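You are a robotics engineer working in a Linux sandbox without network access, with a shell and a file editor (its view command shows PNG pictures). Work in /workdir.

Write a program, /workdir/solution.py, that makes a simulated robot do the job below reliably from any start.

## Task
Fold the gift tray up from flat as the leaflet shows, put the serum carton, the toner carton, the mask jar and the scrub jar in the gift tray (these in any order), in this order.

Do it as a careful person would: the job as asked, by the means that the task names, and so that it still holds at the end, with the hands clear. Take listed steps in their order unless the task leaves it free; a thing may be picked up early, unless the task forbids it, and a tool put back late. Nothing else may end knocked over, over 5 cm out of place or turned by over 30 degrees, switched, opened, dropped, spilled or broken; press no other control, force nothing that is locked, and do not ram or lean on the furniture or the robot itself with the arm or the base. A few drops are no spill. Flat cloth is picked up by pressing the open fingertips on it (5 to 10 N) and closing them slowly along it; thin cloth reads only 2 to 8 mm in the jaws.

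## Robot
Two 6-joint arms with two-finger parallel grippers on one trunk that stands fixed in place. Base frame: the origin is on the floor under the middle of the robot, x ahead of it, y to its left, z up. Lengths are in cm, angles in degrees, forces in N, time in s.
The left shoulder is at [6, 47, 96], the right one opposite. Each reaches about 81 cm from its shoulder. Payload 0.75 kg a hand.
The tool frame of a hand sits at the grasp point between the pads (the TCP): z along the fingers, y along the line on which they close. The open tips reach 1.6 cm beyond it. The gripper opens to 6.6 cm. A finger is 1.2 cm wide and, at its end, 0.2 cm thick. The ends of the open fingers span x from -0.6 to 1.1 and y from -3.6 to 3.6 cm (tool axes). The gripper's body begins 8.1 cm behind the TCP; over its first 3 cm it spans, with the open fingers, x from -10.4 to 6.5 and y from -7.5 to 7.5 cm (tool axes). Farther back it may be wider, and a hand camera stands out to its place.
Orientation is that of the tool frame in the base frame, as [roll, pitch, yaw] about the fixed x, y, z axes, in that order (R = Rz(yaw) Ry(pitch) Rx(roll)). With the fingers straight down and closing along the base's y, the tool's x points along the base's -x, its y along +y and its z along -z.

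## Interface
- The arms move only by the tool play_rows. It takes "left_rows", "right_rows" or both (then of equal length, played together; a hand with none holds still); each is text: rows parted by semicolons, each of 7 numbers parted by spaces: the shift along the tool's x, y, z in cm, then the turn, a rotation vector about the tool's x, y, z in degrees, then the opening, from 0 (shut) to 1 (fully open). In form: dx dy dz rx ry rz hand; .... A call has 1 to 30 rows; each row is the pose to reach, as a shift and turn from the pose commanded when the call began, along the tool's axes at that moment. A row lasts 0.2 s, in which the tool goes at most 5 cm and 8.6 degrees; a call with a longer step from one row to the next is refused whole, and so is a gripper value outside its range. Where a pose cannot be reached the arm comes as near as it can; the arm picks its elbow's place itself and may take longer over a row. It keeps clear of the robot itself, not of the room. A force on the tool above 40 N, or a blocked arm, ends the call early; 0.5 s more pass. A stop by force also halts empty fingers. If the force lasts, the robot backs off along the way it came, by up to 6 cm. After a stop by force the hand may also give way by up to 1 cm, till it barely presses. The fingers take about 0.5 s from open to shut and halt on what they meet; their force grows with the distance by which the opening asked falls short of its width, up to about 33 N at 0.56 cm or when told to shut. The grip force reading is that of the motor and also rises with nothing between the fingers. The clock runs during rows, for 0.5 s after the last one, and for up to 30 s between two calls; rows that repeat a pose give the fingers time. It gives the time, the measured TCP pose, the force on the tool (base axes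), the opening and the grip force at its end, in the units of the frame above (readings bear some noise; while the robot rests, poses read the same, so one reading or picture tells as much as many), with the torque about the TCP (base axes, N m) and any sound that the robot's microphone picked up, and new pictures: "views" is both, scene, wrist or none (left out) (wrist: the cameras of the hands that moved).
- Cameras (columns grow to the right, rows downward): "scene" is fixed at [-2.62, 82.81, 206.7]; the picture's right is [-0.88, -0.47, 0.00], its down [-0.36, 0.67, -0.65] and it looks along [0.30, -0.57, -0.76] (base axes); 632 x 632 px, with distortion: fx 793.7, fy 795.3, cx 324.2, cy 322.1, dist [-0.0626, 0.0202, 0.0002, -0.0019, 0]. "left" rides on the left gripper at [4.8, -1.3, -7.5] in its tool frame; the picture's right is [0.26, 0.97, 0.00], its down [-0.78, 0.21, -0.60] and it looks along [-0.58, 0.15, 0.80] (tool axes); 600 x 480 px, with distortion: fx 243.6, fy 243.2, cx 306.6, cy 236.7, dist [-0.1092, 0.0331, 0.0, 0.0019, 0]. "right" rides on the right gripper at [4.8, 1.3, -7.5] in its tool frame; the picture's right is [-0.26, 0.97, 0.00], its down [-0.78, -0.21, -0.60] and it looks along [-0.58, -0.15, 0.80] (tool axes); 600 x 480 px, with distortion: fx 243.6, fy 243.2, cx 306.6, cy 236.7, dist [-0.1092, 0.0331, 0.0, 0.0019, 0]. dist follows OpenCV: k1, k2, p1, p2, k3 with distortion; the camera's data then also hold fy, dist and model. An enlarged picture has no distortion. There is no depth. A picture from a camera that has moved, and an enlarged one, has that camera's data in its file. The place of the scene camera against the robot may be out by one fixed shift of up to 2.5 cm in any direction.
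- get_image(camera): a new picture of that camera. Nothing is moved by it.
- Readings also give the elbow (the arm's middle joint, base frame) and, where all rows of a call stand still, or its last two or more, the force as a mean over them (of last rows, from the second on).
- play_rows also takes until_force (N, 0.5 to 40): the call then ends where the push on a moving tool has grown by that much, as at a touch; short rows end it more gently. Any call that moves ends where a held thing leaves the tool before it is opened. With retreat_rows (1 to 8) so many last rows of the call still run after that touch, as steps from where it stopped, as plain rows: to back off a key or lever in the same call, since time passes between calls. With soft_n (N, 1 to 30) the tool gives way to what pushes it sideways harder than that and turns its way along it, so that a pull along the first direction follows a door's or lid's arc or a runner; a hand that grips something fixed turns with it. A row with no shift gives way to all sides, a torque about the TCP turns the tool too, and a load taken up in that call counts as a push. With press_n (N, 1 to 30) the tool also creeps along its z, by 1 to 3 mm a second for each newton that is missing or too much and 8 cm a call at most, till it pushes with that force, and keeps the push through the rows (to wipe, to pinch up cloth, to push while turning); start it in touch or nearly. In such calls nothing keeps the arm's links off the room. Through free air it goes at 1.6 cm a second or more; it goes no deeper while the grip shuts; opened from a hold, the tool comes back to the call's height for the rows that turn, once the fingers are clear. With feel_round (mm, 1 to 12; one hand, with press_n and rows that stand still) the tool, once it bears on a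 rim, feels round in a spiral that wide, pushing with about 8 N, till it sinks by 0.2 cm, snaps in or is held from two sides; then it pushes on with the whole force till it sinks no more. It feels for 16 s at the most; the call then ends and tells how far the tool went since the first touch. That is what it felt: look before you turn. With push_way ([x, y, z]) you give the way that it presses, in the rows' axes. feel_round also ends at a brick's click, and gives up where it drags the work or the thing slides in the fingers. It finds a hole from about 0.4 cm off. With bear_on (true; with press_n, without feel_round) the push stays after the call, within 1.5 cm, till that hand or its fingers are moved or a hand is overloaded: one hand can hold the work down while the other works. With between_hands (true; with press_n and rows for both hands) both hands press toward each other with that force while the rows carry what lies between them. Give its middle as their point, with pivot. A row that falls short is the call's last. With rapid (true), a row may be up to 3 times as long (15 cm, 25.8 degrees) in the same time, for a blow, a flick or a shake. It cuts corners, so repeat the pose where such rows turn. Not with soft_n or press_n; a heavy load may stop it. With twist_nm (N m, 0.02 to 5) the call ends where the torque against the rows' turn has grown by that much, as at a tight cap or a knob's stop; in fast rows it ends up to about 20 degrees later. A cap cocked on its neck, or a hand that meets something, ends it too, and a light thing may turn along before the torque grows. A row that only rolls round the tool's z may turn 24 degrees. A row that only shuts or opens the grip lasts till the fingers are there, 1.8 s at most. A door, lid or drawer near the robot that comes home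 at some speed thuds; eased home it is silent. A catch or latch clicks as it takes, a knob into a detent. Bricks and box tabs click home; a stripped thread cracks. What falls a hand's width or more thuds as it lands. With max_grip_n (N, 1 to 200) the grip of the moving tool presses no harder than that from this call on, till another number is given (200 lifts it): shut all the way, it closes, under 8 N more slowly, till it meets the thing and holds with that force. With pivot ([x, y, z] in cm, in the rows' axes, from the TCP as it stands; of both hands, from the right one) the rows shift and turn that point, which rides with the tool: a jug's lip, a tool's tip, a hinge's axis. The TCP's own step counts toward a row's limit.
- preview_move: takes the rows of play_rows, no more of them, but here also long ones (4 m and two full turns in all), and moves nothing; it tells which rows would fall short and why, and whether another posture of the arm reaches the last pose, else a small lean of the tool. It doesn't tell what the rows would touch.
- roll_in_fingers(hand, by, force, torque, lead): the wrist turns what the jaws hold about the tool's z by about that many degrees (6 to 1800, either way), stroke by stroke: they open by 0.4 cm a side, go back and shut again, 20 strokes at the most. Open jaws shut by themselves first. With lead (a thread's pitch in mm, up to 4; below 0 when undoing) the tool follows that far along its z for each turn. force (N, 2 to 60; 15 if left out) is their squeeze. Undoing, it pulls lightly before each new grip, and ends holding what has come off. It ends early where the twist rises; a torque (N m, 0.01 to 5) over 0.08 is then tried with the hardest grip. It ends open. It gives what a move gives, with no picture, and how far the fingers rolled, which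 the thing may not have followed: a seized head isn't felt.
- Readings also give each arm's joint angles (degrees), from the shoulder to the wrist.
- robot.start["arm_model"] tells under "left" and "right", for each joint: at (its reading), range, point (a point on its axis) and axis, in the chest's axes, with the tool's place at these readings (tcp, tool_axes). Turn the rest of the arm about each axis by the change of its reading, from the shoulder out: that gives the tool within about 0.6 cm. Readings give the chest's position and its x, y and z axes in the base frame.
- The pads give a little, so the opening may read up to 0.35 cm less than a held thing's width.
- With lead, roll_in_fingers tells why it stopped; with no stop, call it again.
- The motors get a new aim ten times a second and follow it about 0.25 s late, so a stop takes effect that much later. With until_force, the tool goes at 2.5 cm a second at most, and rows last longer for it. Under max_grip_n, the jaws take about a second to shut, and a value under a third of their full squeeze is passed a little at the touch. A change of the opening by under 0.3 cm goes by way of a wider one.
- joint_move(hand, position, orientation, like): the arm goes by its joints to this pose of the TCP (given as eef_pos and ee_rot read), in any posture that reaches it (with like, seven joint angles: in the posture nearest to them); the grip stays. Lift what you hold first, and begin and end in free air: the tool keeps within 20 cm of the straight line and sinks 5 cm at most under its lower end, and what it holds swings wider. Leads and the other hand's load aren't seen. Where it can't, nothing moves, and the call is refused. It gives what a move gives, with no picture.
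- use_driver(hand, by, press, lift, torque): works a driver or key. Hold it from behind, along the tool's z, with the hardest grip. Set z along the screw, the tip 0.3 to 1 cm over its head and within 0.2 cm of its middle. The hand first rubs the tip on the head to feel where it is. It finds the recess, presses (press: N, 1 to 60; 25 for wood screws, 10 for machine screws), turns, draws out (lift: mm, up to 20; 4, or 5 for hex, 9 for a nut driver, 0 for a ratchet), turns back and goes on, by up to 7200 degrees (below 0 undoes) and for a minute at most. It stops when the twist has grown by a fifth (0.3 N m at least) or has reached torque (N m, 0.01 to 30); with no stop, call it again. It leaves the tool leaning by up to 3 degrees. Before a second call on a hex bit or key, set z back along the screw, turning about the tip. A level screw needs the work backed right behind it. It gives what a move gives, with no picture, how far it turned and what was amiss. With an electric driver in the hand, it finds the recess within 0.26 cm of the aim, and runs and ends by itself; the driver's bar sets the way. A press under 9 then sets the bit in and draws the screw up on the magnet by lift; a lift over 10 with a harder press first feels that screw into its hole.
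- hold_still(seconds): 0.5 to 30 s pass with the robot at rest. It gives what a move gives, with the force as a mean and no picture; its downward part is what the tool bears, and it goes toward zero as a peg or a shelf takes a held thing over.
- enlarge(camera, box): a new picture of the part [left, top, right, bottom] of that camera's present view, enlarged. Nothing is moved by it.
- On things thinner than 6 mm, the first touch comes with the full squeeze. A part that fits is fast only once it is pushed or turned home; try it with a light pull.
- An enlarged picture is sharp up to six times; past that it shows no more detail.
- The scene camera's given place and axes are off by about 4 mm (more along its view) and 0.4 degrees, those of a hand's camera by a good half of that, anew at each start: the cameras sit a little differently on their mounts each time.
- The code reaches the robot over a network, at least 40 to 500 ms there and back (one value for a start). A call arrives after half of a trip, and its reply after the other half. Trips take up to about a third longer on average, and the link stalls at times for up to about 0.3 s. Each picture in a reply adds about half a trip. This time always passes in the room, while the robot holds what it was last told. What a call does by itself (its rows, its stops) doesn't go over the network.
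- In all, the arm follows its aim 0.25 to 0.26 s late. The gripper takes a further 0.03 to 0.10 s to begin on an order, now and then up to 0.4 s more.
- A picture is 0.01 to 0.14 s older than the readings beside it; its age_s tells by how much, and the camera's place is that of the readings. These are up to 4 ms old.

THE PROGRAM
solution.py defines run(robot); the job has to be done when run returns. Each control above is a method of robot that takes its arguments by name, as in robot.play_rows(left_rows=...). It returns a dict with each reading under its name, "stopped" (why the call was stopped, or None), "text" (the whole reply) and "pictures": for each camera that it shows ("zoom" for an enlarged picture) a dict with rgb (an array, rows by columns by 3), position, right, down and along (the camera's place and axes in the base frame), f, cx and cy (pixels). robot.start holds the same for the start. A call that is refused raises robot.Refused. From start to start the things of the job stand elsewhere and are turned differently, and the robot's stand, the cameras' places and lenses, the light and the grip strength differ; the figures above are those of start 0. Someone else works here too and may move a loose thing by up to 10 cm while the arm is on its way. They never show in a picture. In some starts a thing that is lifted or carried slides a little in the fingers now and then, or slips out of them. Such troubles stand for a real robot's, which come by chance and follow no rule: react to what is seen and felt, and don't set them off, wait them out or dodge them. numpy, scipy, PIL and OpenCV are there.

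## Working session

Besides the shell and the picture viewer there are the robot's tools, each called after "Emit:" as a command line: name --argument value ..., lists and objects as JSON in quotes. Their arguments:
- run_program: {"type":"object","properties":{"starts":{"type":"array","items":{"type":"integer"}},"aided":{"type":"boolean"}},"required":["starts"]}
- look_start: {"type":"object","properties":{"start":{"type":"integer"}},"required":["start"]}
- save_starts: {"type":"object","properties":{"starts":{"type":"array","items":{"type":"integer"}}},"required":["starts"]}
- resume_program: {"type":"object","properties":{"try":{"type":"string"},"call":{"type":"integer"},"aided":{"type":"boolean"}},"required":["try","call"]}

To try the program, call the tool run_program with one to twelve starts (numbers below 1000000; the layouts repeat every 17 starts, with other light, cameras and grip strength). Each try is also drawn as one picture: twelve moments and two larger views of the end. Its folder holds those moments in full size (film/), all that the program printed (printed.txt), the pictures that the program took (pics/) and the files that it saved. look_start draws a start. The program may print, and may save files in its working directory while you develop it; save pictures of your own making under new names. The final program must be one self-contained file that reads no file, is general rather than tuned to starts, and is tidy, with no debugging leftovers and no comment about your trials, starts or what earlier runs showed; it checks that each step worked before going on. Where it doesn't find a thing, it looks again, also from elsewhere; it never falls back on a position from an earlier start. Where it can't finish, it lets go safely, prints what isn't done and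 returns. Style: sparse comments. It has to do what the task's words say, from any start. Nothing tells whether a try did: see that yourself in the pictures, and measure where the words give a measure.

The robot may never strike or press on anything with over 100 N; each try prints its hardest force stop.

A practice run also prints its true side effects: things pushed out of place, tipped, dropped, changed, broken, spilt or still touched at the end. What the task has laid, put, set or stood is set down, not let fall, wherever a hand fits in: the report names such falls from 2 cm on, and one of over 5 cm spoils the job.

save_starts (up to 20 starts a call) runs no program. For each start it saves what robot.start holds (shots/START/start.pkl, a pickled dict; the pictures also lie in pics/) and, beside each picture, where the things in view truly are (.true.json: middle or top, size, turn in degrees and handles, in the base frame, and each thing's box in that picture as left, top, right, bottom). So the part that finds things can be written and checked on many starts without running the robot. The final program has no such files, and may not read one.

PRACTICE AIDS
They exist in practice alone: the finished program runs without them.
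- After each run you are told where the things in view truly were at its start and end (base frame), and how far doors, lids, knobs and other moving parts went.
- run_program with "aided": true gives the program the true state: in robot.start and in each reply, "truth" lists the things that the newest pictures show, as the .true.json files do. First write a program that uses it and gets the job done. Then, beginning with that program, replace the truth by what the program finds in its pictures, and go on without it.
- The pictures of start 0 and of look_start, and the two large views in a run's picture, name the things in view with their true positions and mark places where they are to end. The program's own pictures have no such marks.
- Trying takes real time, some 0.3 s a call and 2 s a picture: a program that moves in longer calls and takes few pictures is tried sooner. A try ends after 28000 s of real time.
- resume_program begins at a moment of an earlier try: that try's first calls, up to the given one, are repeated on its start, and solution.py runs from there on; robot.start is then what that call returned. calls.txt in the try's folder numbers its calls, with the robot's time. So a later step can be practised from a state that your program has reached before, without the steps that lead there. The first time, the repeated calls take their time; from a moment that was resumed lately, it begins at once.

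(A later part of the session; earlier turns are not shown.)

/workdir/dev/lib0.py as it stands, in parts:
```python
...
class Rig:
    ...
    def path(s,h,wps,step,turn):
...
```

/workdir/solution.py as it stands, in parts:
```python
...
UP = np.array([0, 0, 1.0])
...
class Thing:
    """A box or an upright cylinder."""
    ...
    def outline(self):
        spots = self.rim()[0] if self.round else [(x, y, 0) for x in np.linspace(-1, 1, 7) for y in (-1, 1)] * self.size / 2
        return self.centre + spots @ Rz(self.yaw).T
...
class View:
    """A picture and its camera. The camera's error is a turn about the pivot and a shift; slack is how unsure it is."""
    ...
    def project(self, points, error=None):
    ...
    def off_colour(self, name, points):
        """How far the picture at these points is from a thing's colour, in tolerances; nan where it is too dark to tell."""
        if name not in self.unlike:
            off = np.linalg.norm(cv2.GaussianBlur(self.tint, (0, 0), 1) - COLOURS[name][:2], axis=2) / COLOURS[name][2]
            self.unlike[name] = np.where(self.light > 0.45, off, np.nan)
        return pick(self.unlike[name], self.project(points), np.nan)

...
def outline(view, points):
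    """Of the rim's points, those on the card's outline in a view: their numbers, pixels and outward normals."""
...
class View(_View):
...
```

Emit:
run_program --starts '[152,151,136,137,138]' --aided true

```text
start 152: the program ran to its end; ended at 703 s after 354 calls; force stops 0; side effects: none; picture: runs/086_start152/film.png
truly, at the start (base frame, cm): gift tray middle [43.8, -9.3, 74.9], turned -89.0 degrees; serum carton middle [41.3, 32.9, 75.7], turned -177.0 degrees; gift tray inside top [44.2, -9.3, 75.1], turned -89.0 degrees; toner carton middle [60.9, -30.5, 76.5], turned -88.0 degrees; mask jar middle [31.8, 21.2, 76.8], turned 28.0 degrees; scrub jar middle [61.0, -40.9, 76.8], turned 49.0 degrees; gift tray right front ear middle [34.4, -24.8, 74.9], turned to 0.0 degrees (shut 90.0, open 0.0); gift tray right outer wall middle [44.0, -24.4, 74.9], turned to 0.0 degrees (shut 90.0, open 0.0); gift tray right wall top middle [44.1, -27.3, 74.9], turned to 0.0 degrees (shut 90.0, open 0.0); gift tray front wall middle [34.1, -9.4, 74.9], turned to 0.0 degrees (shut 90.0, open 0.0); gift tray right inner wall middle [44.1, -30.1, 74.9], turned to 0.0 degrees (shut 90.0, open 0.0); blue work board middle [45.8, -9.3, 74.4], turned -89.0 degrees; gift tray right back ear middle [53.6, -24.6, 74.9], turned to 0.0 degrees (shut 90.0, open 0.0); gift tray left front ear middle [34.1, 6.0, 74.9], turned to 0.0 degrees (shut 90.0, open 0.0); gift tray back wall middle [53.6, -9.2, 74.9], turned to 0.0 degrees (shut 90.0, open 0.0); gift tray left outer wall middle [43.7, 5.9, 74.9], turned to 0.0 degrees (shut 90.0, open 0.0)
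truly, at the end (base frame, cm): gift tray middle [35.9, -8.9, 74.9], turned -92.0 degrees; serum carton middle [36.3, -1.7, 76.8], turned 177.0 degrees; gift tray inside top [36.3, -8.9, 75.1], turned -92.0 degrees; toner carton middle [35.7, -16.0, 76.8], turned -1.0 degrees; mask jar middle [33.4, -9.3, 77.1], turned 23.0 degrees; scrub jar middle [39.3, -8.9, 77.1], turned 47.0 degrees; gift tray left wall top middle [36.4, 3.3, 80.0], turned to 93.5 degrees (shut 90.0, open 0.0); gift tray right wall top middle [35.4, -21.2, 80.0], turned to 91.5 degrees (shut 90.0, open 0.0); gift tray left outer wall middle [36.4, 3.7, 77.5], turned to 89.5 degrees (shut 90.0, open 0.0); gift tray right outer wall middle [35.4, -21.5, 77.5], turned to 89.4 degrees (shut 90.0, open 0.0); gift tray right inner wall middle [35.4, -20.8, 77.5], turned to 87.7 degrees (shut 90.0, open 0.0); gift tray left inner wall middle [36.4, 2.9, 77.5], turned to 85.7 degrees (shut 90.0, open 0.0); gift tray left front ear middle [32.3, 3.5, 77.5], turned to 89.6 degrees (shut 90.0, open 0.0); gift tray right front ear middle [31.4, -21.0, 77.5], turned to 89.6 degrees (shut 90.0, open 0.0); gift tray front wall middle [28.7, -8.6, 77.5], turned to 87.4 degrees (shut 90.0, open 0.0); gift tray back wall middle [43.0, -9.2, 77.5], turned to 91.5 degrees (shut 90.0, open 0.0)
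truly, parts that move: gift tray right front ear turns from 90 (shut) to 0 (open) degrees: 0 at the start, -30.8 to 172 on the way, 89.6 at the end; gift tray right outer wall turns from 90 (shut) to 0 (open) degrees: 0 at the start, 0 to 91.1 on the way, 89.4 at the end; gift tray right wall top turns from 90 (shut) to 0 (open) degrees: 0 at the start, -0.1 to 99.4 on the way, 91.5 at the end; gift tray front wall turns from 90 (shut) to 0 (open) degrees: 0 at the start, -0.7 to 147.5 on the way, 87.4 at the end; gift tray right inner wall turns from 90 (shut) to 0 (open) degrees: 0 at the start, 0 to 110.2 on the way, 87.7 at the end; gift tray right back ear turns from 90 (shut) to 0 (open) degrees: 0 at the start, -78.8 to 162.3 on the way, 89.6 at the end; gift tray left front ear turns from 90 (shut) to 0 (open) degrees: 0 at the start, -30.8 to 171.8 on the way, 89.6 at the end; gift tray back wall turns from 90 (shut) to 0 (open) degrees: 0 at the start, -0.1 to 161.1 on the way, 91.5 at the end
stopped in row 6 (left hand): the held thing left the tool; the commanded pose is now the measured one
retried: {'put the serum carton in the tray': 2}
The tray is folded and packed.

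start 151: the program ran to its end; ended at 1097 s after 543 calls; force stops 0; side effects: none; picture: runs/086_start151/film.png
truly, at the start (base frame, cm): gift tray middle [46.1, 6.9, 74.9], turned -91.0 degrees; serum carton middle [48.4, 44.5, 76.4], turned -94.0 degrees; gift tray inside top [46.5, 6.9, 75.1], turned -91.0 degrees; toner carton middle [49.9, -23.4, 76.5], turned 117.0 degrees; mask jar middle [63.6, 28.7, 76.8], turned -133.0 degrees; scrub jar middle [62.2, -13.6, 76.8], turned -41.0 degrees; gift tray left inner wall middle [46.5, 27.7, 74.9], turned to 0.0 degrees (shut 90.0, open 0.0); gift tray left wall top middle [46.4, 24.9, 74.9], turned to 0.0 degrees (shut 90.0, open 0.0); gift tray left outer wall middle [46.4, 22.0, 74.9], turned to 0.0 degrees (shut 90.0, open 0.0); gift tray right front ear middle [36.3, -8.4, 74.9], turned to 0.0 degrees (shut 90.0, open 0.0); gift tray left front ear middle [36.8, 22.5, 74.9], turned to 0.0 degrees (shut 90.0, open 0.0); gift tray right outer wall middle [45.9, -8.3, 74.9], turned to 0.0 degrees (shut 90.0, open 0.0); gift tray left back ear middle [56.0, 22.1, 74.9], turned to 0.0 degrees (shut 90.0, open 0.0); gift tray right wall top middle [45.8, -11.2, 74.9], turned to 0.0 degrees (shut 90.0, open 0.0); gift tray right inner wall middle [45.8, -14.0, 74.9], turned to 0.0 degrees (shut 90.0, open 0.0); gift tray front wall middle [36.4, 7.0, 74.9], turned to 0.0 degrees (shut 90.0, open 0.0)
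truly, at the end (base frame, cm): gift tray middle [39.6, 8.4, 74.9], turned -89.0 degrees; serum carton middle [40.3, 16.1, 76.8], turned -177.0 degrees; gift tray inside top [40.0, 8.4, 75.1], turned -89.0 degrees; toner carton middle [40.1, 1.2, 76.8], turned 1.0 degrees; mask jar middle [63.7, 28.7, 76.8], turned -133.0 degrees; scrub jar middle [43.0, 8.9, 77.1], turned -3.0 degrees; gift tray left wall top middle [39.3, 20.6, 80.0], turned to 91.4 degrees (shut 90.0, open 0.0); gift tray right wall top middle [40.0, -3.9, 80.0], turned to 92.3 degrees (shut 90.0, open 0.0); gift tray left outer wall middle [39.3, 21.0, 77.5], turned to 89.5 degrees (shut 90.0, open 0.0); gift tray right outer wall middle [40.0, -4.2, 77.5], turned to 89.5 degrees (shut 90.0, open 0.0); gift tray left inner wall middle [39.3, 20.2, 77.5], turned to 87.8 degrees (shut 90.0, open 0.0); gift tray right inner wall middle [40.0, -3.5, 77.5], turned to 86.9 degrees (shut 90.0, open 0.0); gift tray left back ear middle [43.2, 20.7, 77.3], turned to 89.6 degrees (shut 90.0, open 0.0); gift tray back wall middle [46.7, 8.5, 77.5], turned to 91.1 degrees (shut 90.0, open 0.0); gift tray front wall middle [32.6, 8.2, 77.5], turned to 91.5 degrees (shut 90.0, open 0.0); blue work board middle [48.2, 6.8, 74.4], turned -91.0 degrees
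truly, parts that move: gift tray left inner wall turns from 90 (shut) to 0 (open) degrees: 0 at the start, 0 to 110.1 on the way, 87.8 at the end; gift tray left wall top turns from 90 (shut) to 0 (open) degrees: 0 at the start, 0 to 99.6 on the way, 91.4 at the end; gift tray left outer wall turns from 90 (shut) to 0 (open) degrees: 0 at the start, 0 to 90.5 on the way, 89.5 at the end; gift tray right front ear turns from 90 (shut) to 0 (open) degrees: 0 at the start, -75.5 to 167 on the way, 89.6 at the end; gift tray left front ear turns from 90 (shut) to 0 (open) degrees: 0 at the start, -75.5 to 161.8 on the way, 89.6 at the end; gift tray right outer wall turns from 90 (shut) to 0 (open) degrees: 0 at the start, 0 to 90.5 on the way, 89.5 at the end; gift tray left back ear turns from 90 (shut) to 0 (open) degrees: 0 at the start, -77.9 to 163 on the way, 89.6 at the end; gift tray right wall top turns from 90 (shut) to 0 (open) degrees: 0 at the start, 0 to 99.8 on the way, 92.3 at the end
the mask jar is not where it was
the mask jar is not where it was
the mask jar is not where it was
the mask jar is not where it was
the mask jar is not where it was
the mask jar is not where it was
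retried: {'put the mask jar in the tray': 6}
Not done: put the mask jar in the tray

start 136: the program ran to its end; ended at 212 s after 136 calls; force stops 0; side effects: none; picture: runs/086_start136/film.png
truly, at the start (base frame, cm): gift tray middle [51.9, 1.5, 74.9], turned -90.0 degrees; serum carton middle [58.6, 28.6, 76.5], turned 174.0 degrees; gift tray inside top [52.3, 1.5, 75.1], turned -90.0 degrees; toner carton middle [66.9, -30.9, 76.5], turned 141.0 degrees; mask jar middle [57.6, 35.8, 76.8], turned 168.0 degrees; scrub jar middle [41.6, -23.2, 76.8], turned 66.0 degrees; gift tray right front ear middle [42.4, -13.9, 74.9], turned to 0.0 degrees (shut 90.0, open 0.0); gift tray left front ear middle [42.3, 16.9, 74.9], turned to 0.0 degrees (shut 90.0, open 0.0); gift tray front wall middle [42.2, 1.5, 74.9], turned to 0.0 degrees (shut 90.0, open 0.0); gift tray right outer wall middle [52.0, -13.6, 74.9], turned to 0.0 degrees (shut 90.0, open 0.0); gift tray right wall top middle [52.0, -16.5, 74.9], turned to 0.0 degrees (shut 90.0, open 0.0); gift tray right inner wall middle [52.0, -19.4, 74.9], turned to 0.0 degrees (shut 90.0, open 0.0); gift tray left outer wall middle [51.8, 16.7, 74.9], turned to 0.0 degrees (shut 90.0, open 0.0); gift tray left wall top middle [51.8, 19.6, 74.9], turned to 0.0 degrees (shut 90.0, open 0.0); gift tray left inner wall middle [51.8, 22.4, 74.9], turned to 0.0 degrees (shut 90.0, open 0.0); blue work board middle [53.9, 1.5, 74.4], turned -90.0 degrees
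truly, at the end (base frame, cm): gift tray middle [42.9, 1.9, 74.9], turned -91.0 degrees; serum carton middle [44.4, 34.9, 76.5], turned -178.0 degrees; gift tray inside top [43.3, 1.9, 75.1], turned -91.0 degrees; toner carton middle [67.0, -30.9, 76.5], turned 141.0 degrees; mask jar middle [57.6, 35.9, 76.8], turned 168.0 degrees; scrub jar middle [42.1, -31.3, 76.8], turned 66.0 degrees; gift tray right front ear middle [33.5, -12.6, 77.5], turned to -40.6 degrees (shut 90.0, open 0.0); gift tray left front ear middle [34.1, 16.8, 77.5], turned to -40.6 degrees (shut 90.0, open 0.0); gift tray right wall top middle [42.6, -16.1, 75.0], turned to -0.0 degrees (shut 90.0, open 0.0); gift tray right outer wall middle [42.6, -13.2, 75.0], turned to 0.0 degrees (shut 90.0, open 0.0); gift tray left wall top middle [43.3, 19.9, 75.0], turned to -0.0 degrees (shut 90.0, open 0.0); gift tray left outer wall middle [43.3, 17.1, 75.0], turned to 0.0 degrees (shut 90.0, open 0.0); gift tray right inner wall middle [42.5, -19.0, 75.0], turned to 0.0 degrees (shut 90.0, open 0.0); gift tray left inner wall middle [43.4, 22.8, 75.0], turned to -0.0 degrees (shut 90.0, open 0.0); gift tray right back ear middle [52.0, -13.7, 75.8], turned to 0.1 degrees (shut 90.0, open 0.0); gift tray left back ear middle [52.7, 17.1, 75.8], turned to 0.1 degrees (shut 90.0, open 0.0)
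truly, parts that move: gift tray right front ear turns from 90 (shut) to 0 (open) degrees: 0 at the start, -76.4 to 1.2 on the way, -40.6 at the end; gift tray left front ear turns from 90 (shut) to 0 (open) degrees: 0 at the start, -76.4 to 1 on the way, -40.6 at the end; gift tray front wall turns from 90 (shut) to 0 (open) degrees: 0 at the start, -4.3 to 160.2 on the way, 92.2 at the end; gift tray right outer wall turns from 90 (shut) to 0 (open) degrees: 0 at the start, 0 to 2.2 on the way, 0 at the end; gift tray right wall top turns from 90 (shut) to 0 (open) degrees: 0 at the start, 0 to 0 on the way, -0 at the end; gift tray right inner wall turns from 90 (shut) to 0 (open) degrees: 0 at the start, 0 to 0 on the way, 0 at the end; gift tray left outer wall turns from 90 (shut) to 0 (open) degrees: 0 at the start, 0 to 2.2 on the way, 0 at the end; gift tray left wall top turns from 90 (shut) to 0 (open) degrees: 0 at the start, 0 to 0 on the way, -0 at the end
the left hand cannot reach its work
the left hand cannot reach its work
the left hand cannot reach its work
the left hand cannot reach its work
the left hand cannot reach its work
the left hand cannot reach its work
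retried: {'raise the back wall': 6}
Not done: raise the back wall; fold in the right front ear; fold in the right back ear; fold in the left front

start 137: the program ran to its end; ended at 754 s after 341 calls; force stops 0; side effects: none; picture: runs/086_start137/film.png
truly, at the start (base frame, cm): gift tray middle [45.1, 3.4, 74.9], turned -89.0 degrees; serum carton middle [58.5, 36.5, 76.5], turned -46.0 degrees; gift tray inside top [45.5, 3.4, 75.1], turned -89.0 degrees; toner carton middle [59.6, -27.9, 76.5], turned -76.0 degrees; mask jar middle [46.7, 41.1, 76.4], turned -160.0 degrees; scrub jar middle [34.1, -22.1, 76.8], turned 171.0 degrees; gift tray left front ear middle [35.2, 18.7, 74.9], turned to 0.0 degrees (shut 90.0, open 0.0); gift tray right front ear middle [35.8, -12.2, 74.9], turned to 0.0 degrees (shut 90.0, open 0.0); gift tray left outer wall middle [44.8, 18.6, 74.9], turned to 0.0 degrees (shut 90.0, open 0.0); gift tray left wall top middle [44.7, 21.5, 74.9], turned to -0.0 degrees (shut 90.0, open 0.0); gift tray front wall middle [35.4, 3.3, 74.9], turned to 0.0 degrees (shut 90.0, open 0.0); gift tray left inner wall middle [44.7, 24.3, 74.9], turned to -0.0 degrees (shut 90.0, open 0.0); gift tray right outer wall middle [45.4, -11.7, 74.9], turned to 0.0 degrees (shut 90.0, open 0.0); gift tray right wall top middle [45.4, -14.6, 74.9], turned to 0.0 degrees (shut 90.0, open 0.0); blue work board middle [47.1, 3.5, 74.4], turned -89.0 degrees; gift tray right inner wall middle [45.5, -17.4, 74.9], turned to 0.0 degrees (shut 90.0, open 0.0)
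truly, at the end (base frame, cm): gift tray middle [39.3, 4.8, 74.9], turned -83.0 degrees; serum carton middle [39.0, 12.3, 76.8], turned 7.0 degrees; gift tray inside top [39.7, 4.9, 75.1], turned -83.0 degrees; toner carton middle [40.1, -2.2, 76.8], turned 8.0 degrees; mask jar middle [42.4, 5.3, 77.1], turned -151.0 degrees; scrub jar middle [36.1, 4.9, 77.1], turned 179.0 degrees; gift tray right wall top middle [40.7, -7.4, 80.0], turned to 92.6 degrees (shut 90.0, open 0.0); gift tray left wall top middle [37.9, 17.0, 80.0], turned to 93.8 degrees (shut 90.0, open 0.0); gift tray right outer wall middle [40.8, -7.7, 77.5], turned to 89.5 degrees (shut 90.0, open 0.0); gift tray right inner wall middle [40.7, -7.0, 77.5], turned to 86.6 degrees (shut 90.0, open 0.0); gift tray left outer wall middle [37.8, 17.3, 77.5], turned to 89.5 degrees (shut 90.0, open 0.0); gift tray left inner wall middle [37.9, 16.6, 77.5], turned to 85.4 degrees (shut 90.0, open 0.0); gift tray front wall middle [32.3, 4.0, 77.5], turned to 91.4 degrees (shut 90.0, open 0.0); gift tray back wall middle [46.3, 5.6, 77.5], turned to 91.2 degrees (shut 90.0, open 0.0); blue work board middle [47.2, 3.5, 74.4], turned -89.0 degrees; pink face cloth middle [38.7, -44.6, 76.0]
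truly, parts that move: gift tray left front ear turns from 90 (shut) to 0 (open) degrees: 0 at the start, -76.5 to 166 on the way, 89.6 at the end; gift tray right front ear turns from 90 (shut) to 0 (open) degrees: 0 at the start, -76.5 to 172 on the way, 89.6 at the end; gift tray left outer wall turns from 90 (shut) to 0 (open) degrees: 0 at the start, 0 to 90.5 on the way, 89.5 at the end; gift tray left wall top turns from 90 (shut) to 0 (open) degrees: -0 at the start, -0 to 99.8 on the way, 93.8 at the end; gift tray front wall turns from 90 (shut) to 0 (open) degrees: 0 at the start, -1.3 to 160.2 on the way, 91.4 at the end; gift tray left inner wall turns from 90 (shut) to 0 (open) degrees: -0 at the start, -0 to 110.1 on the way, 85.4 at the end; gift tray right outer wall turns from 90 (shut) to 0 (open) degrees: 0 at the start, 0 to 90.5 on the way, 89.5 at the end; gift tray right wall top turns from 90 (shut) to 0 (open) degrees: 0 at the start, 0 to 100.1 on the way, 92.6 at the end
retried: {}
The tray is folded and packed.

start 138: the program ran to its end; ended at 438 s after 234 calls; force stops 3, the hardest at 58 N; side effects: none; picture: runs/086_start138/film.png
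truly, at the start (base frame, cm): gift tray middle [50.0, 5.8, 74.9], turned -90.0 degrees; serum carton middle [64.5, 36.3, 76.5], turned -25.0 degrees; gift tray inside top [50.4, 5.8, 75.1], turned -90.0 degrees; toner carton middle [62.3, -28.4, 76.5], turned 155.0 degrees; mask jar middle [52.9, 42.6, 76.6], turned 169.0 degrees; scrub jar middle [38.5, -29.7, 76.8], turned 110.0 degrees; gift tray left front ear middle [40.4, 21.2, 74.9], turned to 0.0 degrees (shut 90.0, open 0.0); gift tray left inner wall middle [50.0, 26.7, 74.9], turned to -0.0 degrees (shut 90.0, open 0.0); gift tray left wall top middle [50.0, 23.8, 74.9], turned to -0.0 degrees (shut 90.0, open 0.0); gift tray left outer wall middle [50.0, 20.9, 74.9], turned to 0.0 degrees (shut 90.0, open 0.0); gift tray left back ear middle [59.6, 21.2, 74.9], turned to 0.0 degrees (shut 90.0, open 0.0); gift tray front wall middle [40.3, 5.8, 74.9], turned to -0.0 degrees (shut 90.0, open 0.0); blue work board middle [52.0, 5.8, 74.4], turned -90.0 degrees; gift tray right front ear middle [40.4, -9.6, 74.9], turned to 0.0 degrees (shut 90.0, open 0.0); gift tray back wall middle [59.7, 5.8, 74.9], turned to -0.0 degrees (shut 90.0, open 0.0); gift tray right outer wall middle [50.0, -9.4, 74.9], turned to 0.0 degrees (shut 90.0, open 0.0)
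truly, at the end (base frame, cm): gift tray middle [37.2, 5.0, 74.9], turned -100.0 degrees; serum carton middle [64.6, 36.3, 76.5], turned -25.0 degrees; gift tray inside top [37.6, 5.0, 75.1], turned -100.0 degrees; toner carton middle [62.3, -28.4, 76.5], turned 155.0 degrees; mask jar middle [52.9, 42.7, 76.6], turned 170.0 degrees; scrub jar middle [38.5, -29.7, 76.8], turned 110.0 degrees; gift tray right back ear middle [39.0, -8.0, 77.5], turned to 85.4 degrees (shut 90.0, open 0.0); gift tray right front ear middle [30.8, -6.4, 77.8], turned to 87.6 degrees (shut 90.0, open 0.0); gift tray left front ear middle [35.0, 17.4, 77.8], turned to 97.5 degrees (shut 90.0, open 0.0); gift tray right wall top middle [34.0, -12.7, 75.0], turned to -0.1 degrees (shut 90.0, open 0.0); gift tray right outer wall middle [34.6, -9.9, 75.0], turned to 0.5 degrees (shut 90.0, open 0.0); gift tray right inner wall middle [33.5, -15.5, 75.0], turned to 0.0 degrees (shut 90.0, open 0.0); gift tray left wall top middle [40.4, 22.8, 75.0], turned to -0.1 degrees (shut 90.0, open 0.0); gift tray left outer wall middle [39.9, 19.9, 75.0], turned to 0.3 degrees (shut 90.0, open 0.0); gift tray left inner wall middle [40.9, 25.6, 75.0], turned to -0.0 degrees (shut 90.0, open 0.0); gift tray left back ear middle [49.0, 17.8, 77.3], turned to -41.8 degrees (shut 90.0, open 0.0)
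truly, parts that move: gift tray left front ear turns from 90 (shut) to 0 (open) degrees: 0 at the start, -71.5 to 170.1 on the way, 97.5 at the end; gift tray left inner wall turns from 90 (shut) to 0 (open) degrees: -0 at the start, -0 to -0 on the way, -0 at the end; gift tray left wall top turns from 90 (shut) to 0 (open) degrees: -0 at the start, -0.1 to -0 on the way, -0.1 at the end; gift tray left outer wall turns from 90 (shut) to 0 (open) degrees: 0 at the start, 0 to 3.3 on the way, 0.3 at the end; gift tray left back ear turns from 90 (shut) to 0 (open) degrees: 0 at the start, -78.9 to 0.2 on the way, -41.8 at the end; gift tray front wall turns from 90 (shut) to 0 (open) degrees: -0 at the start, -4.5 to 158.7 on the way, 82.4 at the end; gift tray right front ear turns from 90 (shut) to 0 (open) degrees: 0 at the start, -71.5 to 166.9 on the way, 87.6 at the end; gift tray back wall turns from 90 (shut) to 0 (open) degrees: -0 at the start, -0 to 161.4 on the way, 88.3 at the end
stopped in row 10 (left hand): the force on the tool passed its limit at 48 N (the readings are from after the
stopped in row 11 (left hand): the force on the tool passed its limit at 57 N (the readings are from after the
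stopped in row 11 (left hand): the force on the tool passed its limit at 58 N (the readings are from after the
retried: {'fold in the left front ear': 6, 'slide the tray back': 3}
Not done: fold in the left front ear; fold in the left back ear; close the right end; close the left end; put
```

```bash
cd /workdir; awk "/STEP fold in the right back/{f=1} /STEP fold in the left front ear 4/{f=0} f" runs/086_start138/log.txt > runs/tmp/log.txt; W=220 ./lg tmp . ; grep CAL runs/086_start138/log.txt
```

```text
STEP fold in the right back ear 1
[110] fold_ear r [10.8 -9.6 6.7] w0.00 e[0 -0.1 -0.3] o-0.0 F[-9 -8 2.] fw=85 T38.7,6.7,8
[111] hold l [4.7 7.7 2.4] w0.01 e[0.1 -0 -0.1] o-0.2 F[1 0 2.] fw=85 T38.7,6.7,8
[112] touch l [5.4 7.6 0.8] w0.01 e[-0.6 -0.2 0.6] o-0.2 F[-17 12 23.] fw=85 T38.7,6.7,8
[113] hold l [5.4 7.6 0.3] w0.01 e[-0.6 -0.2 0 ] o0.2 F[-11 4 22.] fw=85 T38.7,6.7,8
[114] fold_ear r [11.2 -9.5 1.4] w0.00 e[-0.1 0 -0.2] o-0.0 F[-10 -7 2.] fw=85 T38.7,6.7,8
[115] fold_ear r [10 -16 2.][5.1 -15.8 1.6] w4.96 e[0.3 -0.3 0 ] o-0.0 F[8 4 -4.] fw=85 rbe=58 T38.7,6.7,8
[116] fold_ear r [8.3 -8.4 1.7][4.4 -8.3 1.4] w3.92 e[0 -0.3 -0.2] o-0.0 F[-7 -8 2.] fw=85 rbe=149 T38.7,6.7,8
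[117] fold_ear r [8 -8.2 1.7][6 -8.1 1.5] w1.94 e[0 -0.1 -0.2] o-0.0 F[-3 -3 2.] fw=85 rbe=165 T38.7,6.7,8
[118] fold_ear r [8.7 -12.1 10.4][2.9 -11.9 9.9] w5.88 e[-0 0.1 -0.1] o-0.0 F[8 7 -2.] fw=85 T38.7,6.7,8
[119] let_go l [5.3 7.7 8.9] w0.01 e[-0.2 0 -0.1] o0.2 F[0 1 -2.] fw=85 T38.7,6.7,8
LOOK v7 t=225 [38.3 7.2 74.9 8.1] w=0.008 fw=87 | fw=85 T38.7,6.7,8
STEP fold in the left front ear 1
[124] fold_ear l [-11.2 9.6 7.2] w0.00 e[-0 0.1 0.2] o0.2 F[2 -1 3.] fw=85 T38.7,6.7,8
[125] hold r [-4.8 -7.6 2.4] w0.00 e[-0.2 0.1 -0.1] o-0.0 F[1 2 3.] fw=85 T38.7,6.7,8
[126] touch r [-5.8 -7.9 0.2] w0.00 e[0.4 -0.2 0.1] o-0.0 F[3 1 12.] fw=81 T38.5,6.7,8
[127] hold r [-5.8 -7.9 0.2] w0.00 e[0.3 -0.2 0 ] o-0.1 F[3 3 15.] fw=81 T38.5,6.7,8
[128] fold_ear l [-11.3 9.5 1.8] w0.00 e[-0.1 0 0.2] o0.2 F[1 -1 3.] fw=81 T38.5,6.7,8
 >> stopped in row 10 (left hand): the force on the tool passed its limit at 48 N (the readings are from after the stop); the commanded pose is now the measured one
[129] fold_ear l [-12.7 15.5 1.9][-9.7 15.3 1.8] w2.97 e[0 -0 -0.] o0.2 F[-1 -1 1.] fw=72 lfe=-9 T38.5,6.6,7
!! stopped in row 10 (left hand): the force on the tool passed its limit at 48 N (the readings are from after the stop); the commanded pose is now the measured one
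[130] back_off l [-13.6 15.7 11.1][-9.3 15.4 10.9] w4.26 e[-0.3 0.1 -0.2] o0.2 F[0 -0 -4.] fw=76 lfe=-21 T38.6,6.6,7
[131] back_off r [-5.5 -8 10.9][-6.8 -8 10.9] w1.29 e[-0.2 -0.1 -0.3] o-0.1 F[-1 0 -4.] fw=72 lfe=-21 T38.3,6.4,5
LOOK v8 t=250 [37.9 6.9 74.9 5.6] w=0.011 fw=75 | fw=72 lfe=-21 T38.3,6.4,5
STEP slide the tray back 1
[140] drag l [5 0.5 9.1][9 0.5 9.1] w3.95 e[-0.2 0.5 0.1] o0.2 F[-7 7 0.] fw=72 lfe=-21 T38.3,6.4,5
[142] drag l [7.3 -1.1 8.8][10.2 -1.4 8.8] w2.97 e[-0 0.1 -0.2] o0.2 F[-1 1 -4.] fw=73 lfe=-21 T39.0,5.8,-1
LOOK v9 t=269 [38.6 6.4 74.9 -0.6] w=0.008 fw=75 lfe=-23 | fw=73 lfe=-22 T39.0,5.8,-1
STEP fold in the left front ear 2
[147] fold_ear l [-11.2 9.4 7.2] w0.00 e[0 -0.1 0.2] o0.2 F[0 -1 2.] fw=73 lfe=-22 T39.0,5.8,-1
[148] hold r [-4.8 -7.6 2.7] w0.00 e[-0.2 0.1 0.2] o-0.1 F[-0 1 3.] fw=73 lfe=-22 T39.0,5.8,-1
[149] touch r [-5.8 -8 -0.1] w0.00 e[0.3 -0.3 -0.2] o-0.1 F[1 -0 6.] fw=75 lfe=-21 T38.4,5.9,1
[150] touch r [-5.8 -8 -0.1] w0.00 e[0.3 -0.3 0.3] o-0.1 F[-1 -4 12.] fw=76 lfe=-21 T38.4,5.9,1
[151] hold r [-5.9 -7.9 0.3] w0.00 e[0.2 -0.2 0.1] o-0.5 F[-2 -2 18.] fw=76 lfe=-21 T38.3,5.9,1
[152] fold_ear l [-11.2 9.5 1.8] w0.00 e[-0 -0 0.2] o0.2 F[2 -0 2.] fw=76 lfe=-21 T38.3,5.9,1
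 >> stopped in row 11 (left hand): the force on the tool passed its limit at 57 N (the readings are from after the stop); the commanded pose is now the measured one
[153] fold_ear l [-13.2 14.5 2.1][-11.2 14.3 2 ] w1.96 e[0 0 0.] o0.2 F[-1 1 0.] fw=78 lfe=-20 low=2 row=2 T38.4,5.9,1
!! stopped in row 11 (left hand): the force on the tool passed its limit at 57 N (the readings are from after the stop); the commanded pose is now the measured one
[154] back_off l [-13.7 14.6 11.2][-10.4 14.3 11 ] w3.28 e[0.2 0 -0.1] o0.2 F[-1 -0 -4.] fw=78 lfe=-20 T38.4,5.9,0
[155] back_off r [-5.5 -8.1 10.8][-6.8 -8.1 10.8] w1.30 e[-0.3 -0.1 -0.4] o-0.5 F[-1 -1 -4.] fw=77 lfe=-25 T38.0,5.8,-3
LOOK v10 t=294 [37.5 6.3 74.9 -2.5] w=0.008 fw=80 lfe=-25 | fw=77 lfe=-25 T38.0,5.8,-3
STEP slide the tray back 2
[164] drag l [5 0.1 8.8][9 0.2 8.8] w4.01 e[-0.1 0.2 -0.2] o0.2 F[-6 7 0.] fw=77 lfe=-25 T38.0,5.8,-3
[165] drag l [7.6 0.5 8.8][10.6 0.6 8.8] w2.97 e[-0 0.1 -0.2] o0.2 F[-1 0 -4.] fw=77 lfe=-25 T39.0,5.9,-2
LOOK v11 t=312 [38.6 6.5 74.9 -1.6] w=0.008 fw=79 lfe=-25 | fw=77 lfe=-25 T39.0,5.9,-2
STEP fold in the left front ear 3
[170] fold_ear l [-11.1 9.3 7.3] w0.00 e[0.1 -0.2 0.3] o0.2 F[1 -1 2.] fw=77 lfe=-25 T39.0,5.9,-2
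[171] hold r [-4.5 -7.6 2.4] w0.00 e[0.1 0.1 -0.1] o-0.5 F[1 2 1.] fw=77 lfe=-25 T39.0,5.9,-2
[172] touch r [-5.5 -7.8 0.4] w0.00 e[0.6 -0.1 0.3] o-0.5 F[2 -2 10.] fw=78 lfe=-20 T38.4,6.1,0
[173] hold r [-5.7 -7.9 0.2] w0.00 e[0.4 -0.2 0 ] o-0.5 F[4 5 12.] fw=78 lfe=-21 T38.4,6.1,0
[174] fold_ear l [-11.1 9.2 1.7] w0.00 e[0.1 -0.3 0.1] o0.2 F[1 -2 3.] fw=78 lfe=-21 T38.4,6.1,0
 >> stopped in row 11 (left hand): the force on the tool passed its limit at 58 N (the readings are from after the stop); the commanded pose is now the measured one
[175] fold_ear l [-12.3 14.6 2.3][-10 14.5 2.3] w2.34 e[0.1 -0 -0 ] o0.2 F[-0 1 0.] lfe=-10 row=3 T38.3,6.0,-1
!! stopped in row 11 (left hand): the force on the tool passed its limit at 58 N (the readings are from after the stop); the commanded pose is now the measured one
[176] back_off l [-13.2 14.9 10.9][-9.6 14.6 10.8] w3.62 e[-0.2 0.2 -0.3] o0.2 F[-1 1 -4.] lfe=-14 T38.3,6.0,-1
[177] back_off r [-5.3 -7.9 10.8][-6.5 -7.9 10.7] w1.26 e[-0.1 0 -0.4] o-0.5 F[0 1 -3.] fw=77 lfe=-14 T37.9,5.9,-3
LOOK v12 t=337 [37.4 6.4 74.9 -2.5] w=0.013 fw=80 lfe=-25 | fw=77 lfe=-14 T37.9,5.9,-3
STEP slide the tray back 3
[186] drag l [5 0.3 9 ][9 0.3 8.9] w3.99 e[-0.1 0.3 -0 ] o0.2 F[-6 7 0.] fw=77 lfe=-14 T37.9,5.9,-3
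[188] drag l [7.7 0.2 8.7][10.6 0.4 8.7] w2.96 e[-0.1 -0.1 -0.3] o0.2 F[-0 -1 -3.] fw=77 lfe=-14 T39.0,5.8,-2
LOOK v13 t=356 [38.6 6.3 74.9 -2 ] w=0.008 fw=79 lfe=-16 | fw=77 lfe=-14 T39.0,5.8,-2
CAL True [49.4  6.3 74.9  0.4] [ 0.1  0.1  0.2 -0.5 -0.9  0.4] [ 2.3 -2.9 -4.1  0.1 -0.1 -0.5] [-1.   0.9  2.1 -0.1  0.2 -0.2]  T50.0,5.8,0
CAL True [49.6  6.3 74.9  0.2] [ 0.1  0.1  0.1 -0.4 -0.9  0.4] [ 2.7 -2.8 -4.1  0.1 -0.1 -0.6] [-1.1  1.   1.4 -0.1  0.2 -0.2]  T50.0,5.8,0
CAL True [39.6  6.4 74.9  0.7] [ 0.1  0.1  0.1 -0.4 -0.7  0.3] [ 2.8 -2.9 -4.3  0.1 -0.1 -0.5] [-1.   0.7  1.8 -0.1  0.2 -0.2]  T40.0,5.8,0
```

```bash
cd /workdir; W=220 ./lg 086_start151 'SPOT.*mask|!!|CAL'; W=200 ./lg 086_start136 'LOOK|STEP|CAL' | head -20
```

```text
CAL True [46.3 7.1 74.9 -0.9] [-0.1 0.1 -0 -0.1 -0.1 -0.6] [-0.5 1.3 -1.2 -0 0.1 -0.3] [-2.7 -0.3 2.8 0 -0.1 -0.4] T46.1,6.9,-1
CAL True [46.3 7.1 75 -0.9] [-0.1 0.1 -0 -0.1 -0.1 -0.6] [-0.9 1.3 -1.3 -0 0.1 -0.2] [-2.6 -0.4 2.5 0 -0.1 -0.4] T46.1,6.9,-1
SPOT v mask jar n=7 [63.4 29.1 77 ] 0 s=0.73 ([63.6, 28.7, 76.8], -133.0)
CAL True [40 7.2 75 -0.5] [-0.1 0.1 -0 -0.1 0 -0.7] [-0.7 1.4 -1.1 -0 0.1 -0.2] [-2.7 -0.8 2.8 0 -0.1 -0.4] T39.8,7.0,-1
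SPOT v24 mask jar n=1 [62.2 28.5 76.9] 0 s=0.50 ([63.7, 28.7, 76.8], -133.0)
!! the mask jar is not where it was
SPOT v mask jar n=7 [63.8 28.8 76.9] 0 s=0.63 ([63.7, 28.7, 76.8], -133.0)
SPOT v mask jar n=11 [70.9 -16.6 76.1] 0 s=0.50 ([63.7, 28.7, 76.8], -133.0)
SPOT v mask jar n=15 [70.9 -16.6 76.1] 0 s=0.50 ([63.7, 28.7, 76.8], -133.0)
SPOT v mask jar n=19 [70.9 -16.6 76.1] 0 s=0.50 ([63.7, 28.7, 76.8], -133.0)
SPOT v26 mask jar n=1 [72.2 -17.6 76.1] 0 s=0.50 ([63.7, 28.7, 76.8], -133.0)
!! the mask jar is not where it was
SPOT v mask jar n=7 [63.5 28.9 76.9] 0 s=0.62 ([63.7, 28.7, 76.8], -133.0)
SPOT v mask jar n=11 [71.5 -16.5 76.1] 0 s=0.50 ([63.7, 28.7, 76.8], -133.0)
SPOT v mask jar n=15 [68.5 -31.1 76.1] 0 s=0.52 ([63.7, 28.7, 76.8], -133.0)
SPOT v mask jar n=19 [68.6 -31.7 76.1] 0 s=0.54 ([63.7, 28.7, 76.8], -133.0)
SPOT v28 mask jar n=1 [72.4 -32.3 76.1] 0 s=0.41 ([63.7, 28.7, 76.8], -133.0)
!! the mask jar is not where it was
SPOT v mask jar n=7 [63.5 28.9 76.9] 0 s=0.66 ([63.7, 28.7, 76.8], -133.0)
SPOT v30 mask jar n=11 [71.5 -16.4 76.1] 0 s=0.50 ([63.7, 28.7, 76.8], -133.0)
SPOT v31 mask jar n=15 [58.2 -33.4 76.1] 0 s=0.44 ([63.7, 28.7, 76.8], -133.0)
SPOT v32 mask jar n=19 [58.2 -33.4 76.1] 0 s=0.45 ([63.7, 28.7, 76.8], -133.0)
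SPOT v33 mask jar n=23 [58.2 -33.4 76.1] 0 s=0.46 ([63.7, 28.7, 76.8], -133.0)
SPOT v34 mask jar n=1 [67.3 -31.9 76.1] 0 s=0.57 ([63.7, 28.7, 76.8], -133.0)
SPOT v35 mask jar n=1 [67.9 -31.3 76.1] 0 s=0.48 ([63.7, 28.7, 76.8], -133.0)
!! the mask jar is not where it was
SPOT v mask jar n=7 [63.9 28.9 76.9] 0 s=0.65 ([63.7, 28.7, 76.8], -133.0)
SPOT v37 mask jar n=11 [71.7 -16.5 76.1] 0 s=0.48 ([63.7, 28.7, 76.8], -133.0)
SPOT v38 mask jar n=15 [58.2 -33.4 76.1] 0 s=0.46 ([63.7, 28.7, 76.8], -133.0)
SPOT v39 mask jar n=19 [58.2 -33.4 76.1] 0 s=0.46 ([63.7, 28.7, 76.8], -133.0)
SPOT v40 mask jar n=23 [58.2 -33.4 76.1] 0 s=0.46 ([63.7, 28.7, 76.8], -133.0)
SPOT v41 mask jar n=1 [67.3 -31.8 76.1] 0 s=0.62 ([63.7, 28.7, 76.8], -133.0)
SPOT v42 mask jar n=1 [67.9 -31 76.1] 0 s=0.44 ([63.7, 28.7, 76.8], -133.0)
!! the mask jar is not where it was
SPOT v mask jar n=7 [63.8 29.1 76.9] 0 s=0.63 ([63.7, 28.7, 76.8], -133.0)
SPOT v44 mask jar n=11 [71.6 -16.5 76.1] 0 s=0.48 ([63.7, 28.7, 76.8], -133.0)
SPOT v45 mask jar n=15 [58.3 -33.3 76.1] 0 s=0.44 ([63.7, 28.7, 76.8], -133.0)
SPOT v46 mask jar n=19 [58.3 -33.3 76.1] 0 s=0.44 ([63.7, 28.7, 76.8], -133.0)
SPOT v47 mask jar n=23 [58.3 -33.3 76.1] 0 s=0.44 ([63.7, 28.7, 76.8], -133.0)
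SPOT v48 mask jar n=1 [67.3 -31.9 76.1] 0 s=0.59 ([63.7, 28.7, 76.8], -133.0)
SPOT v49 mask jar n=1 [67.7 -31.2 76.1] 0 s=0.46 ([63.7, 28.7, 76.8], -133.0)
!! the mask jar is not where it was
SPOT v mask jar n=7 [63.7 29.1 76.9] 0 s=0.64 ([63.7, 28.7, 76.8], -133.0)
SPOT v mask jar n=11 [63.6 29.1 76.9] 0 s=0.64 ([63.7, 28.7, 76.8], -133.0)
SPOT v51 mask jar n=15 [58.1 -33.6 76.1] 0 s=0.45 ([63.7, 28.7, 76.8], -133.0)
SPOT v52 mask jar n=19 [58.1 -33.6 76.1] 0 s=0.45 ([63.7, 28.7, 76.8], -133.0)
SPOT v53 mask jar n=23 [58.1 -33.4 76.1] 0 s=0.46 ([63.7, 28.7, 76.8], -133.0)
!! Not done: put the mask jar in the tray
CAL True [51.8 1.5 74.4 0.1] [0.2 0.3 -0.2 -1.1 0.1 -1.4] [-3.8 1 1 -0 0 -0.2] [0.9 -0.8 -1.7 0.1 -0 -0.3] T51.9,1.5,0
CAL True [51.9 1.5 74.4 0.1] [0.3 0.3 -0.2 -1.1 0 -1.3] [-3.8 0.9 0.7 -0 -0 -0.3] [0.8 -1 -1.6 0.1 -0 -0.3] T51.9,1.5,0
LOOK v1 t=16 [51.9 1.5 74.4 0.1] w=0.007 | T51.9,1.5,0
STEP clear the serum carton away 1
LOOK v3 t=53 [51.9 1.5 74.4 0.1] w=0.008 | T51.9,1.5,0
STEP clear the scrub jar away 1
LOOK v5 t=82 [51.9 1.5 74.4 0.1] w=0.010 | T51.9,1.5,0
STEP draw the blank near 1
CAL True [42.5 1.6 74.4 -0.6] [0.3 0.3 -0.2 -1 0 -1.4] [-3.7 0.9 1.1 -0 -0 -0.3] [0.9 -1.3 -1.7 0.1 0 -0.3] T42.4,1.6,0
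LOOK v6 t=100 [42.5 1.6 74.4 -0.6] w=0.011 | T42.4,1.6,0
STEP raise the front wall 1
LOOK v7 t=148 [43 1.9 74.4 -1.4] w=0.011 fw=46 bw=21 | bw=21 fw=45 T42.9,1.9,-1
STEP raise the front wall 2
LOOK v8 t=174 [43.1 1.9 74.4 -1.4] w=0.013 bw=22 | bw=21 T42.9,1.9,-1
STEP raise the back wall 1
LOOK v9 t=180 [43.1 1.9 74.4 -1.3] w=0.012 bw=38 rbe=-3 lbe=-5 | bw=21 T42.9,1.9,-1
STEP raise the back wall 2
LOOK v10 t=186 [43.1 1.9 74.4 -1.3] w=0.012 bw=39 rbe=-5 lbe=-5 | bw=21 T42.9,1.9,-1
STEP raise the back wall 3
LOOK v11 t=193 [43.1 1.9 74.4 -1.3] w=0.013 bw=39 rbe=-6 lbe=-7 | bw=21 T42.9,1.9,-1
```

```bash
cd /workdir; cat dev/pt.py | head -60; cat dev/surv.py | head -50; cat dev/off.py
```

```text
# perception test helpers
import pickle,glob,sys,time
exec(''.join(open(f'/workdir/src/{n}.py').read() for n in ('a_kin','b_model','e_see')))
np.set_printoptions(precision=1, suppress=True, linewidth=220)
KEYS={'front wall':('wall',-1),'back wall':('wall',1)}
for s,n in SIDES.items():
    KEYS.update({n+' front ear':('ear',s,-1),n+' back ear':('ear',s,1),n+' outer wall':('outer',s),n+' wall top':('top',s),n+' inner wall':('inner',s)})
def true_tray(tr):
    T=tr['gift tray']; t=Tray([*T['centre'][:2],74.8],T['yaw']+90)
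    for n,k in KEYS.items(): t.angle[k]=tr.get('gift tray '+n,{}).get('now',0)
    return t
def load(f): return pickle.load(open(f,'rb'))
def draw(view,rgb,tray=None,cls=False):
    im=(255*(rgb/255)**0.7).astype(np.uint8)
    if cls:
        im=im//2; im[view.card]+=np.uint8([120,0,0]); im[view.clear]+=np.uint8([0,0,120])
        for p in border(view.card,view.clear)[0]: im[int(p[1]),int(p[0])]=255
    if tray is not None:
        px=view.project(tray.place(RIM_PANELS,RIM_SPOTS))
        for r in RIM_RINGS: cv2.polylines(im,[np.round(np.clip(px[r],-3000,3000)).astype(np.int32)],True,(0,255,0),1)
    return im
def sheet(ims,W,C,out='/tmp/m.png'):
    L=[]
    for im in ims:
        h=int(W*.8); s=min(W/im.shape[1],h/im.shape[0]); im=cv2.resize(im,None,fx=s,fy=s,interpolation=cv2.INTER_AREA)
        L.append(np.pad(im,((0,h-im.shape[0]),(0,W-im.shape[1]),(0,0))))
    while len(L)%C: L.append(L[0]*0)
    cv2.imwrite(out,np.vstack([np.hstack(L[i:i+C]) for i in range(0,len(L),C)])[:,:,::-1])
RUNS=sorted(f[:-8] for f in glob.glob('/workdir/runs/0[56][369]*/g00.pkl'))
NAMES=('serum carton','toner carton','mask jar','scrub jar')
def calibrate(r):
    d=load(r+'/g00.pkl'); B={k:board_colour(p['rgb']) for k,p in d['pics'].items()}
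    V=views_of(d,B,{k:np.zeros(6) for k in B})
    fit_tray(V,true_tray(d['truth']),np.r_[.01,.01,.01,.01,[.1]*12],25)
    return B,{k:v.error for k,v in zip(d['pics'],V)}
def views_of(d,B,E,slack=((0.4,1.5),(3,0.6))):
    return [View(p,B[k],d['hands'][k][0] if k!='scene' else p['position'],E[k],slack[k!='scene']) for k,p in d['pics'].items()]
def true_thing(tr,n):
    t=tr[n]; return Thing(n,t['size'],np.array(t['centre']),t['yaw'])
def vload(f):
    d=load(f); V=[]
    for args,err in d['views']:
        p={**args[0],'rgb':cv2.imdecode(args[0]['rgb'],1)}
        v=View(p,*args[1:]); v.error=np.array(err); V.append(v)
    return d,V
def show_thing(v,th,im=None,col=(0,255,0)):
    im=(255*((v.rgb-8)/255)**0.7).astype(np.uint8) if im is None else im
    for s in (-1,1):
        pts=th.centre+(th.rim()[0] if th.round else np.array([(-1,-1,0),(1,-1,0),(1,1,0),(-1,1,0)])*th.size/2)@Rz(th.yaw).T+s*UP*th.size[2]/2
        cv2.polylines(im,[np.round(np.clip(v.project(pts),-3000,3000)).astype(np.int32)],True,col,1)
    return im
exec(open('/workdir/dev/pt.py').read())
import json,os,re
def survey_set(r):
    d,V=vload(r+'/v001.pkl'); A=[a for a,_ in d['views']]
    fs=sorted(glob.glob(r+'/pics/*.png'))[3:]
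    fs=[f for f in fs if int(os.path.basename(f)[:3])>0]
    names=[os.path.basename(f)[4:-4] for f in fs]
    for i in range(len(fs)):
        if names[i:i+4]==['zoom','left','zoom','right']: break
    else: return None
    for f,k in zip(fs[i:i+4],(0,1,0,2)):
        p=json.load(open(f[:-3]+'json')); p['rgb']=cv2.imread(f)[:,:,::-1].copy()
        p0,board,pivot,error,slack=A[k]
        ax=lambda p:np.array([p['right'],p['down'],p['along']])
        pv=np.array(p['position'])+ax(p).T@ax(p0)@(pivot-np.array(p0['position']))
        V.append(View(p,board,pv,error,slack))
    truth={}
    for l in open(r+'/log.txt'):
        m=re.match(r'SPOT v\d* (\w+ \w+) n=7.*\((\[.*\]), (.*)\)',l)
        if m and m[1] not in truth: truth[m[1]]=(np.array(eval(m[2])),float(m[3]))
        if l.startswith('STEP'): break
    return V,truth,d['tray']
SETS=sorted(glob.glob('/workdir/runs/06[56]*')+glob.glob('/workdir/runs/07[18]*')+glob.glob('/workdir/runs/08[1-9]*/v001.pkl'))
SETS=[s.replace('/v001.pkl','') for s in SETS]
import pickle,time
exec(open('/workdir/solution.py').read().split('# ======== development')[0])
np.set_printoptions(precision=1, suppress=True, linewidth=200)
class R:
    start=pickle.load(open('/workdir/shots/13/start.pkl','rb'))
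def job_at(x,y):
    J=Job(R); J.tray=Tray([x,y,74.8],0,dict(zip(HINGES,[90]*6+[90,88,92]*2))); J.board=Thing('board',BOARD,np.array([x+2,y,74.4]),0)
    return J
```

```bash
cd /workdir; ./mk3; cat > /tmp/v.py <<'E'
import sys,pickle,cv2,numpy as np
sys.path.insert(0,'/workdir')
from solution import *
def load(p):
    d=pickle.load(open(p,'rb')); vs=[]
    for a,e in d['views']:
        pic=dict(a[0]); pic['rgb']=cv2.imdecode(pic['rgb'],1); v=View(pic,*a[1:]); v.error=e; vs.append(v)
    return d,vs
if __name__=='__main__':
    out=[]
    for p in sys.argv[1:]:
        d,vs=load(p); v=vs[0]; th=Thing(d['name'],d['size'],*d['found'])
        im=np.clip(v.rgb-8,0,255).astype(np.uint8)[...,::-1].copy()
        for x,y in v.project(th.outline()+UP*th.size[2]/2): cv2.circle(im,(int(x),int(y)),1,(0,0,255),-1)
        v.off_colour(th.name,th.centre[None]); u=np.nan_to_num(np.clip(255-v.unlike[th.name]*85,0,255)).astype(np.uint8)
        out.append(np.hstack([im,cv2.cvtColor(u,cv2.COLOR_GRAY2BGR)]))
    cv2.imwrite('/tmp/m.png',np.vstack(out))
E
python3 /tmp/v.py runs/086_start151/v024.pkl runs/086_start151/v041.pkl
```

```text
(no output)
```

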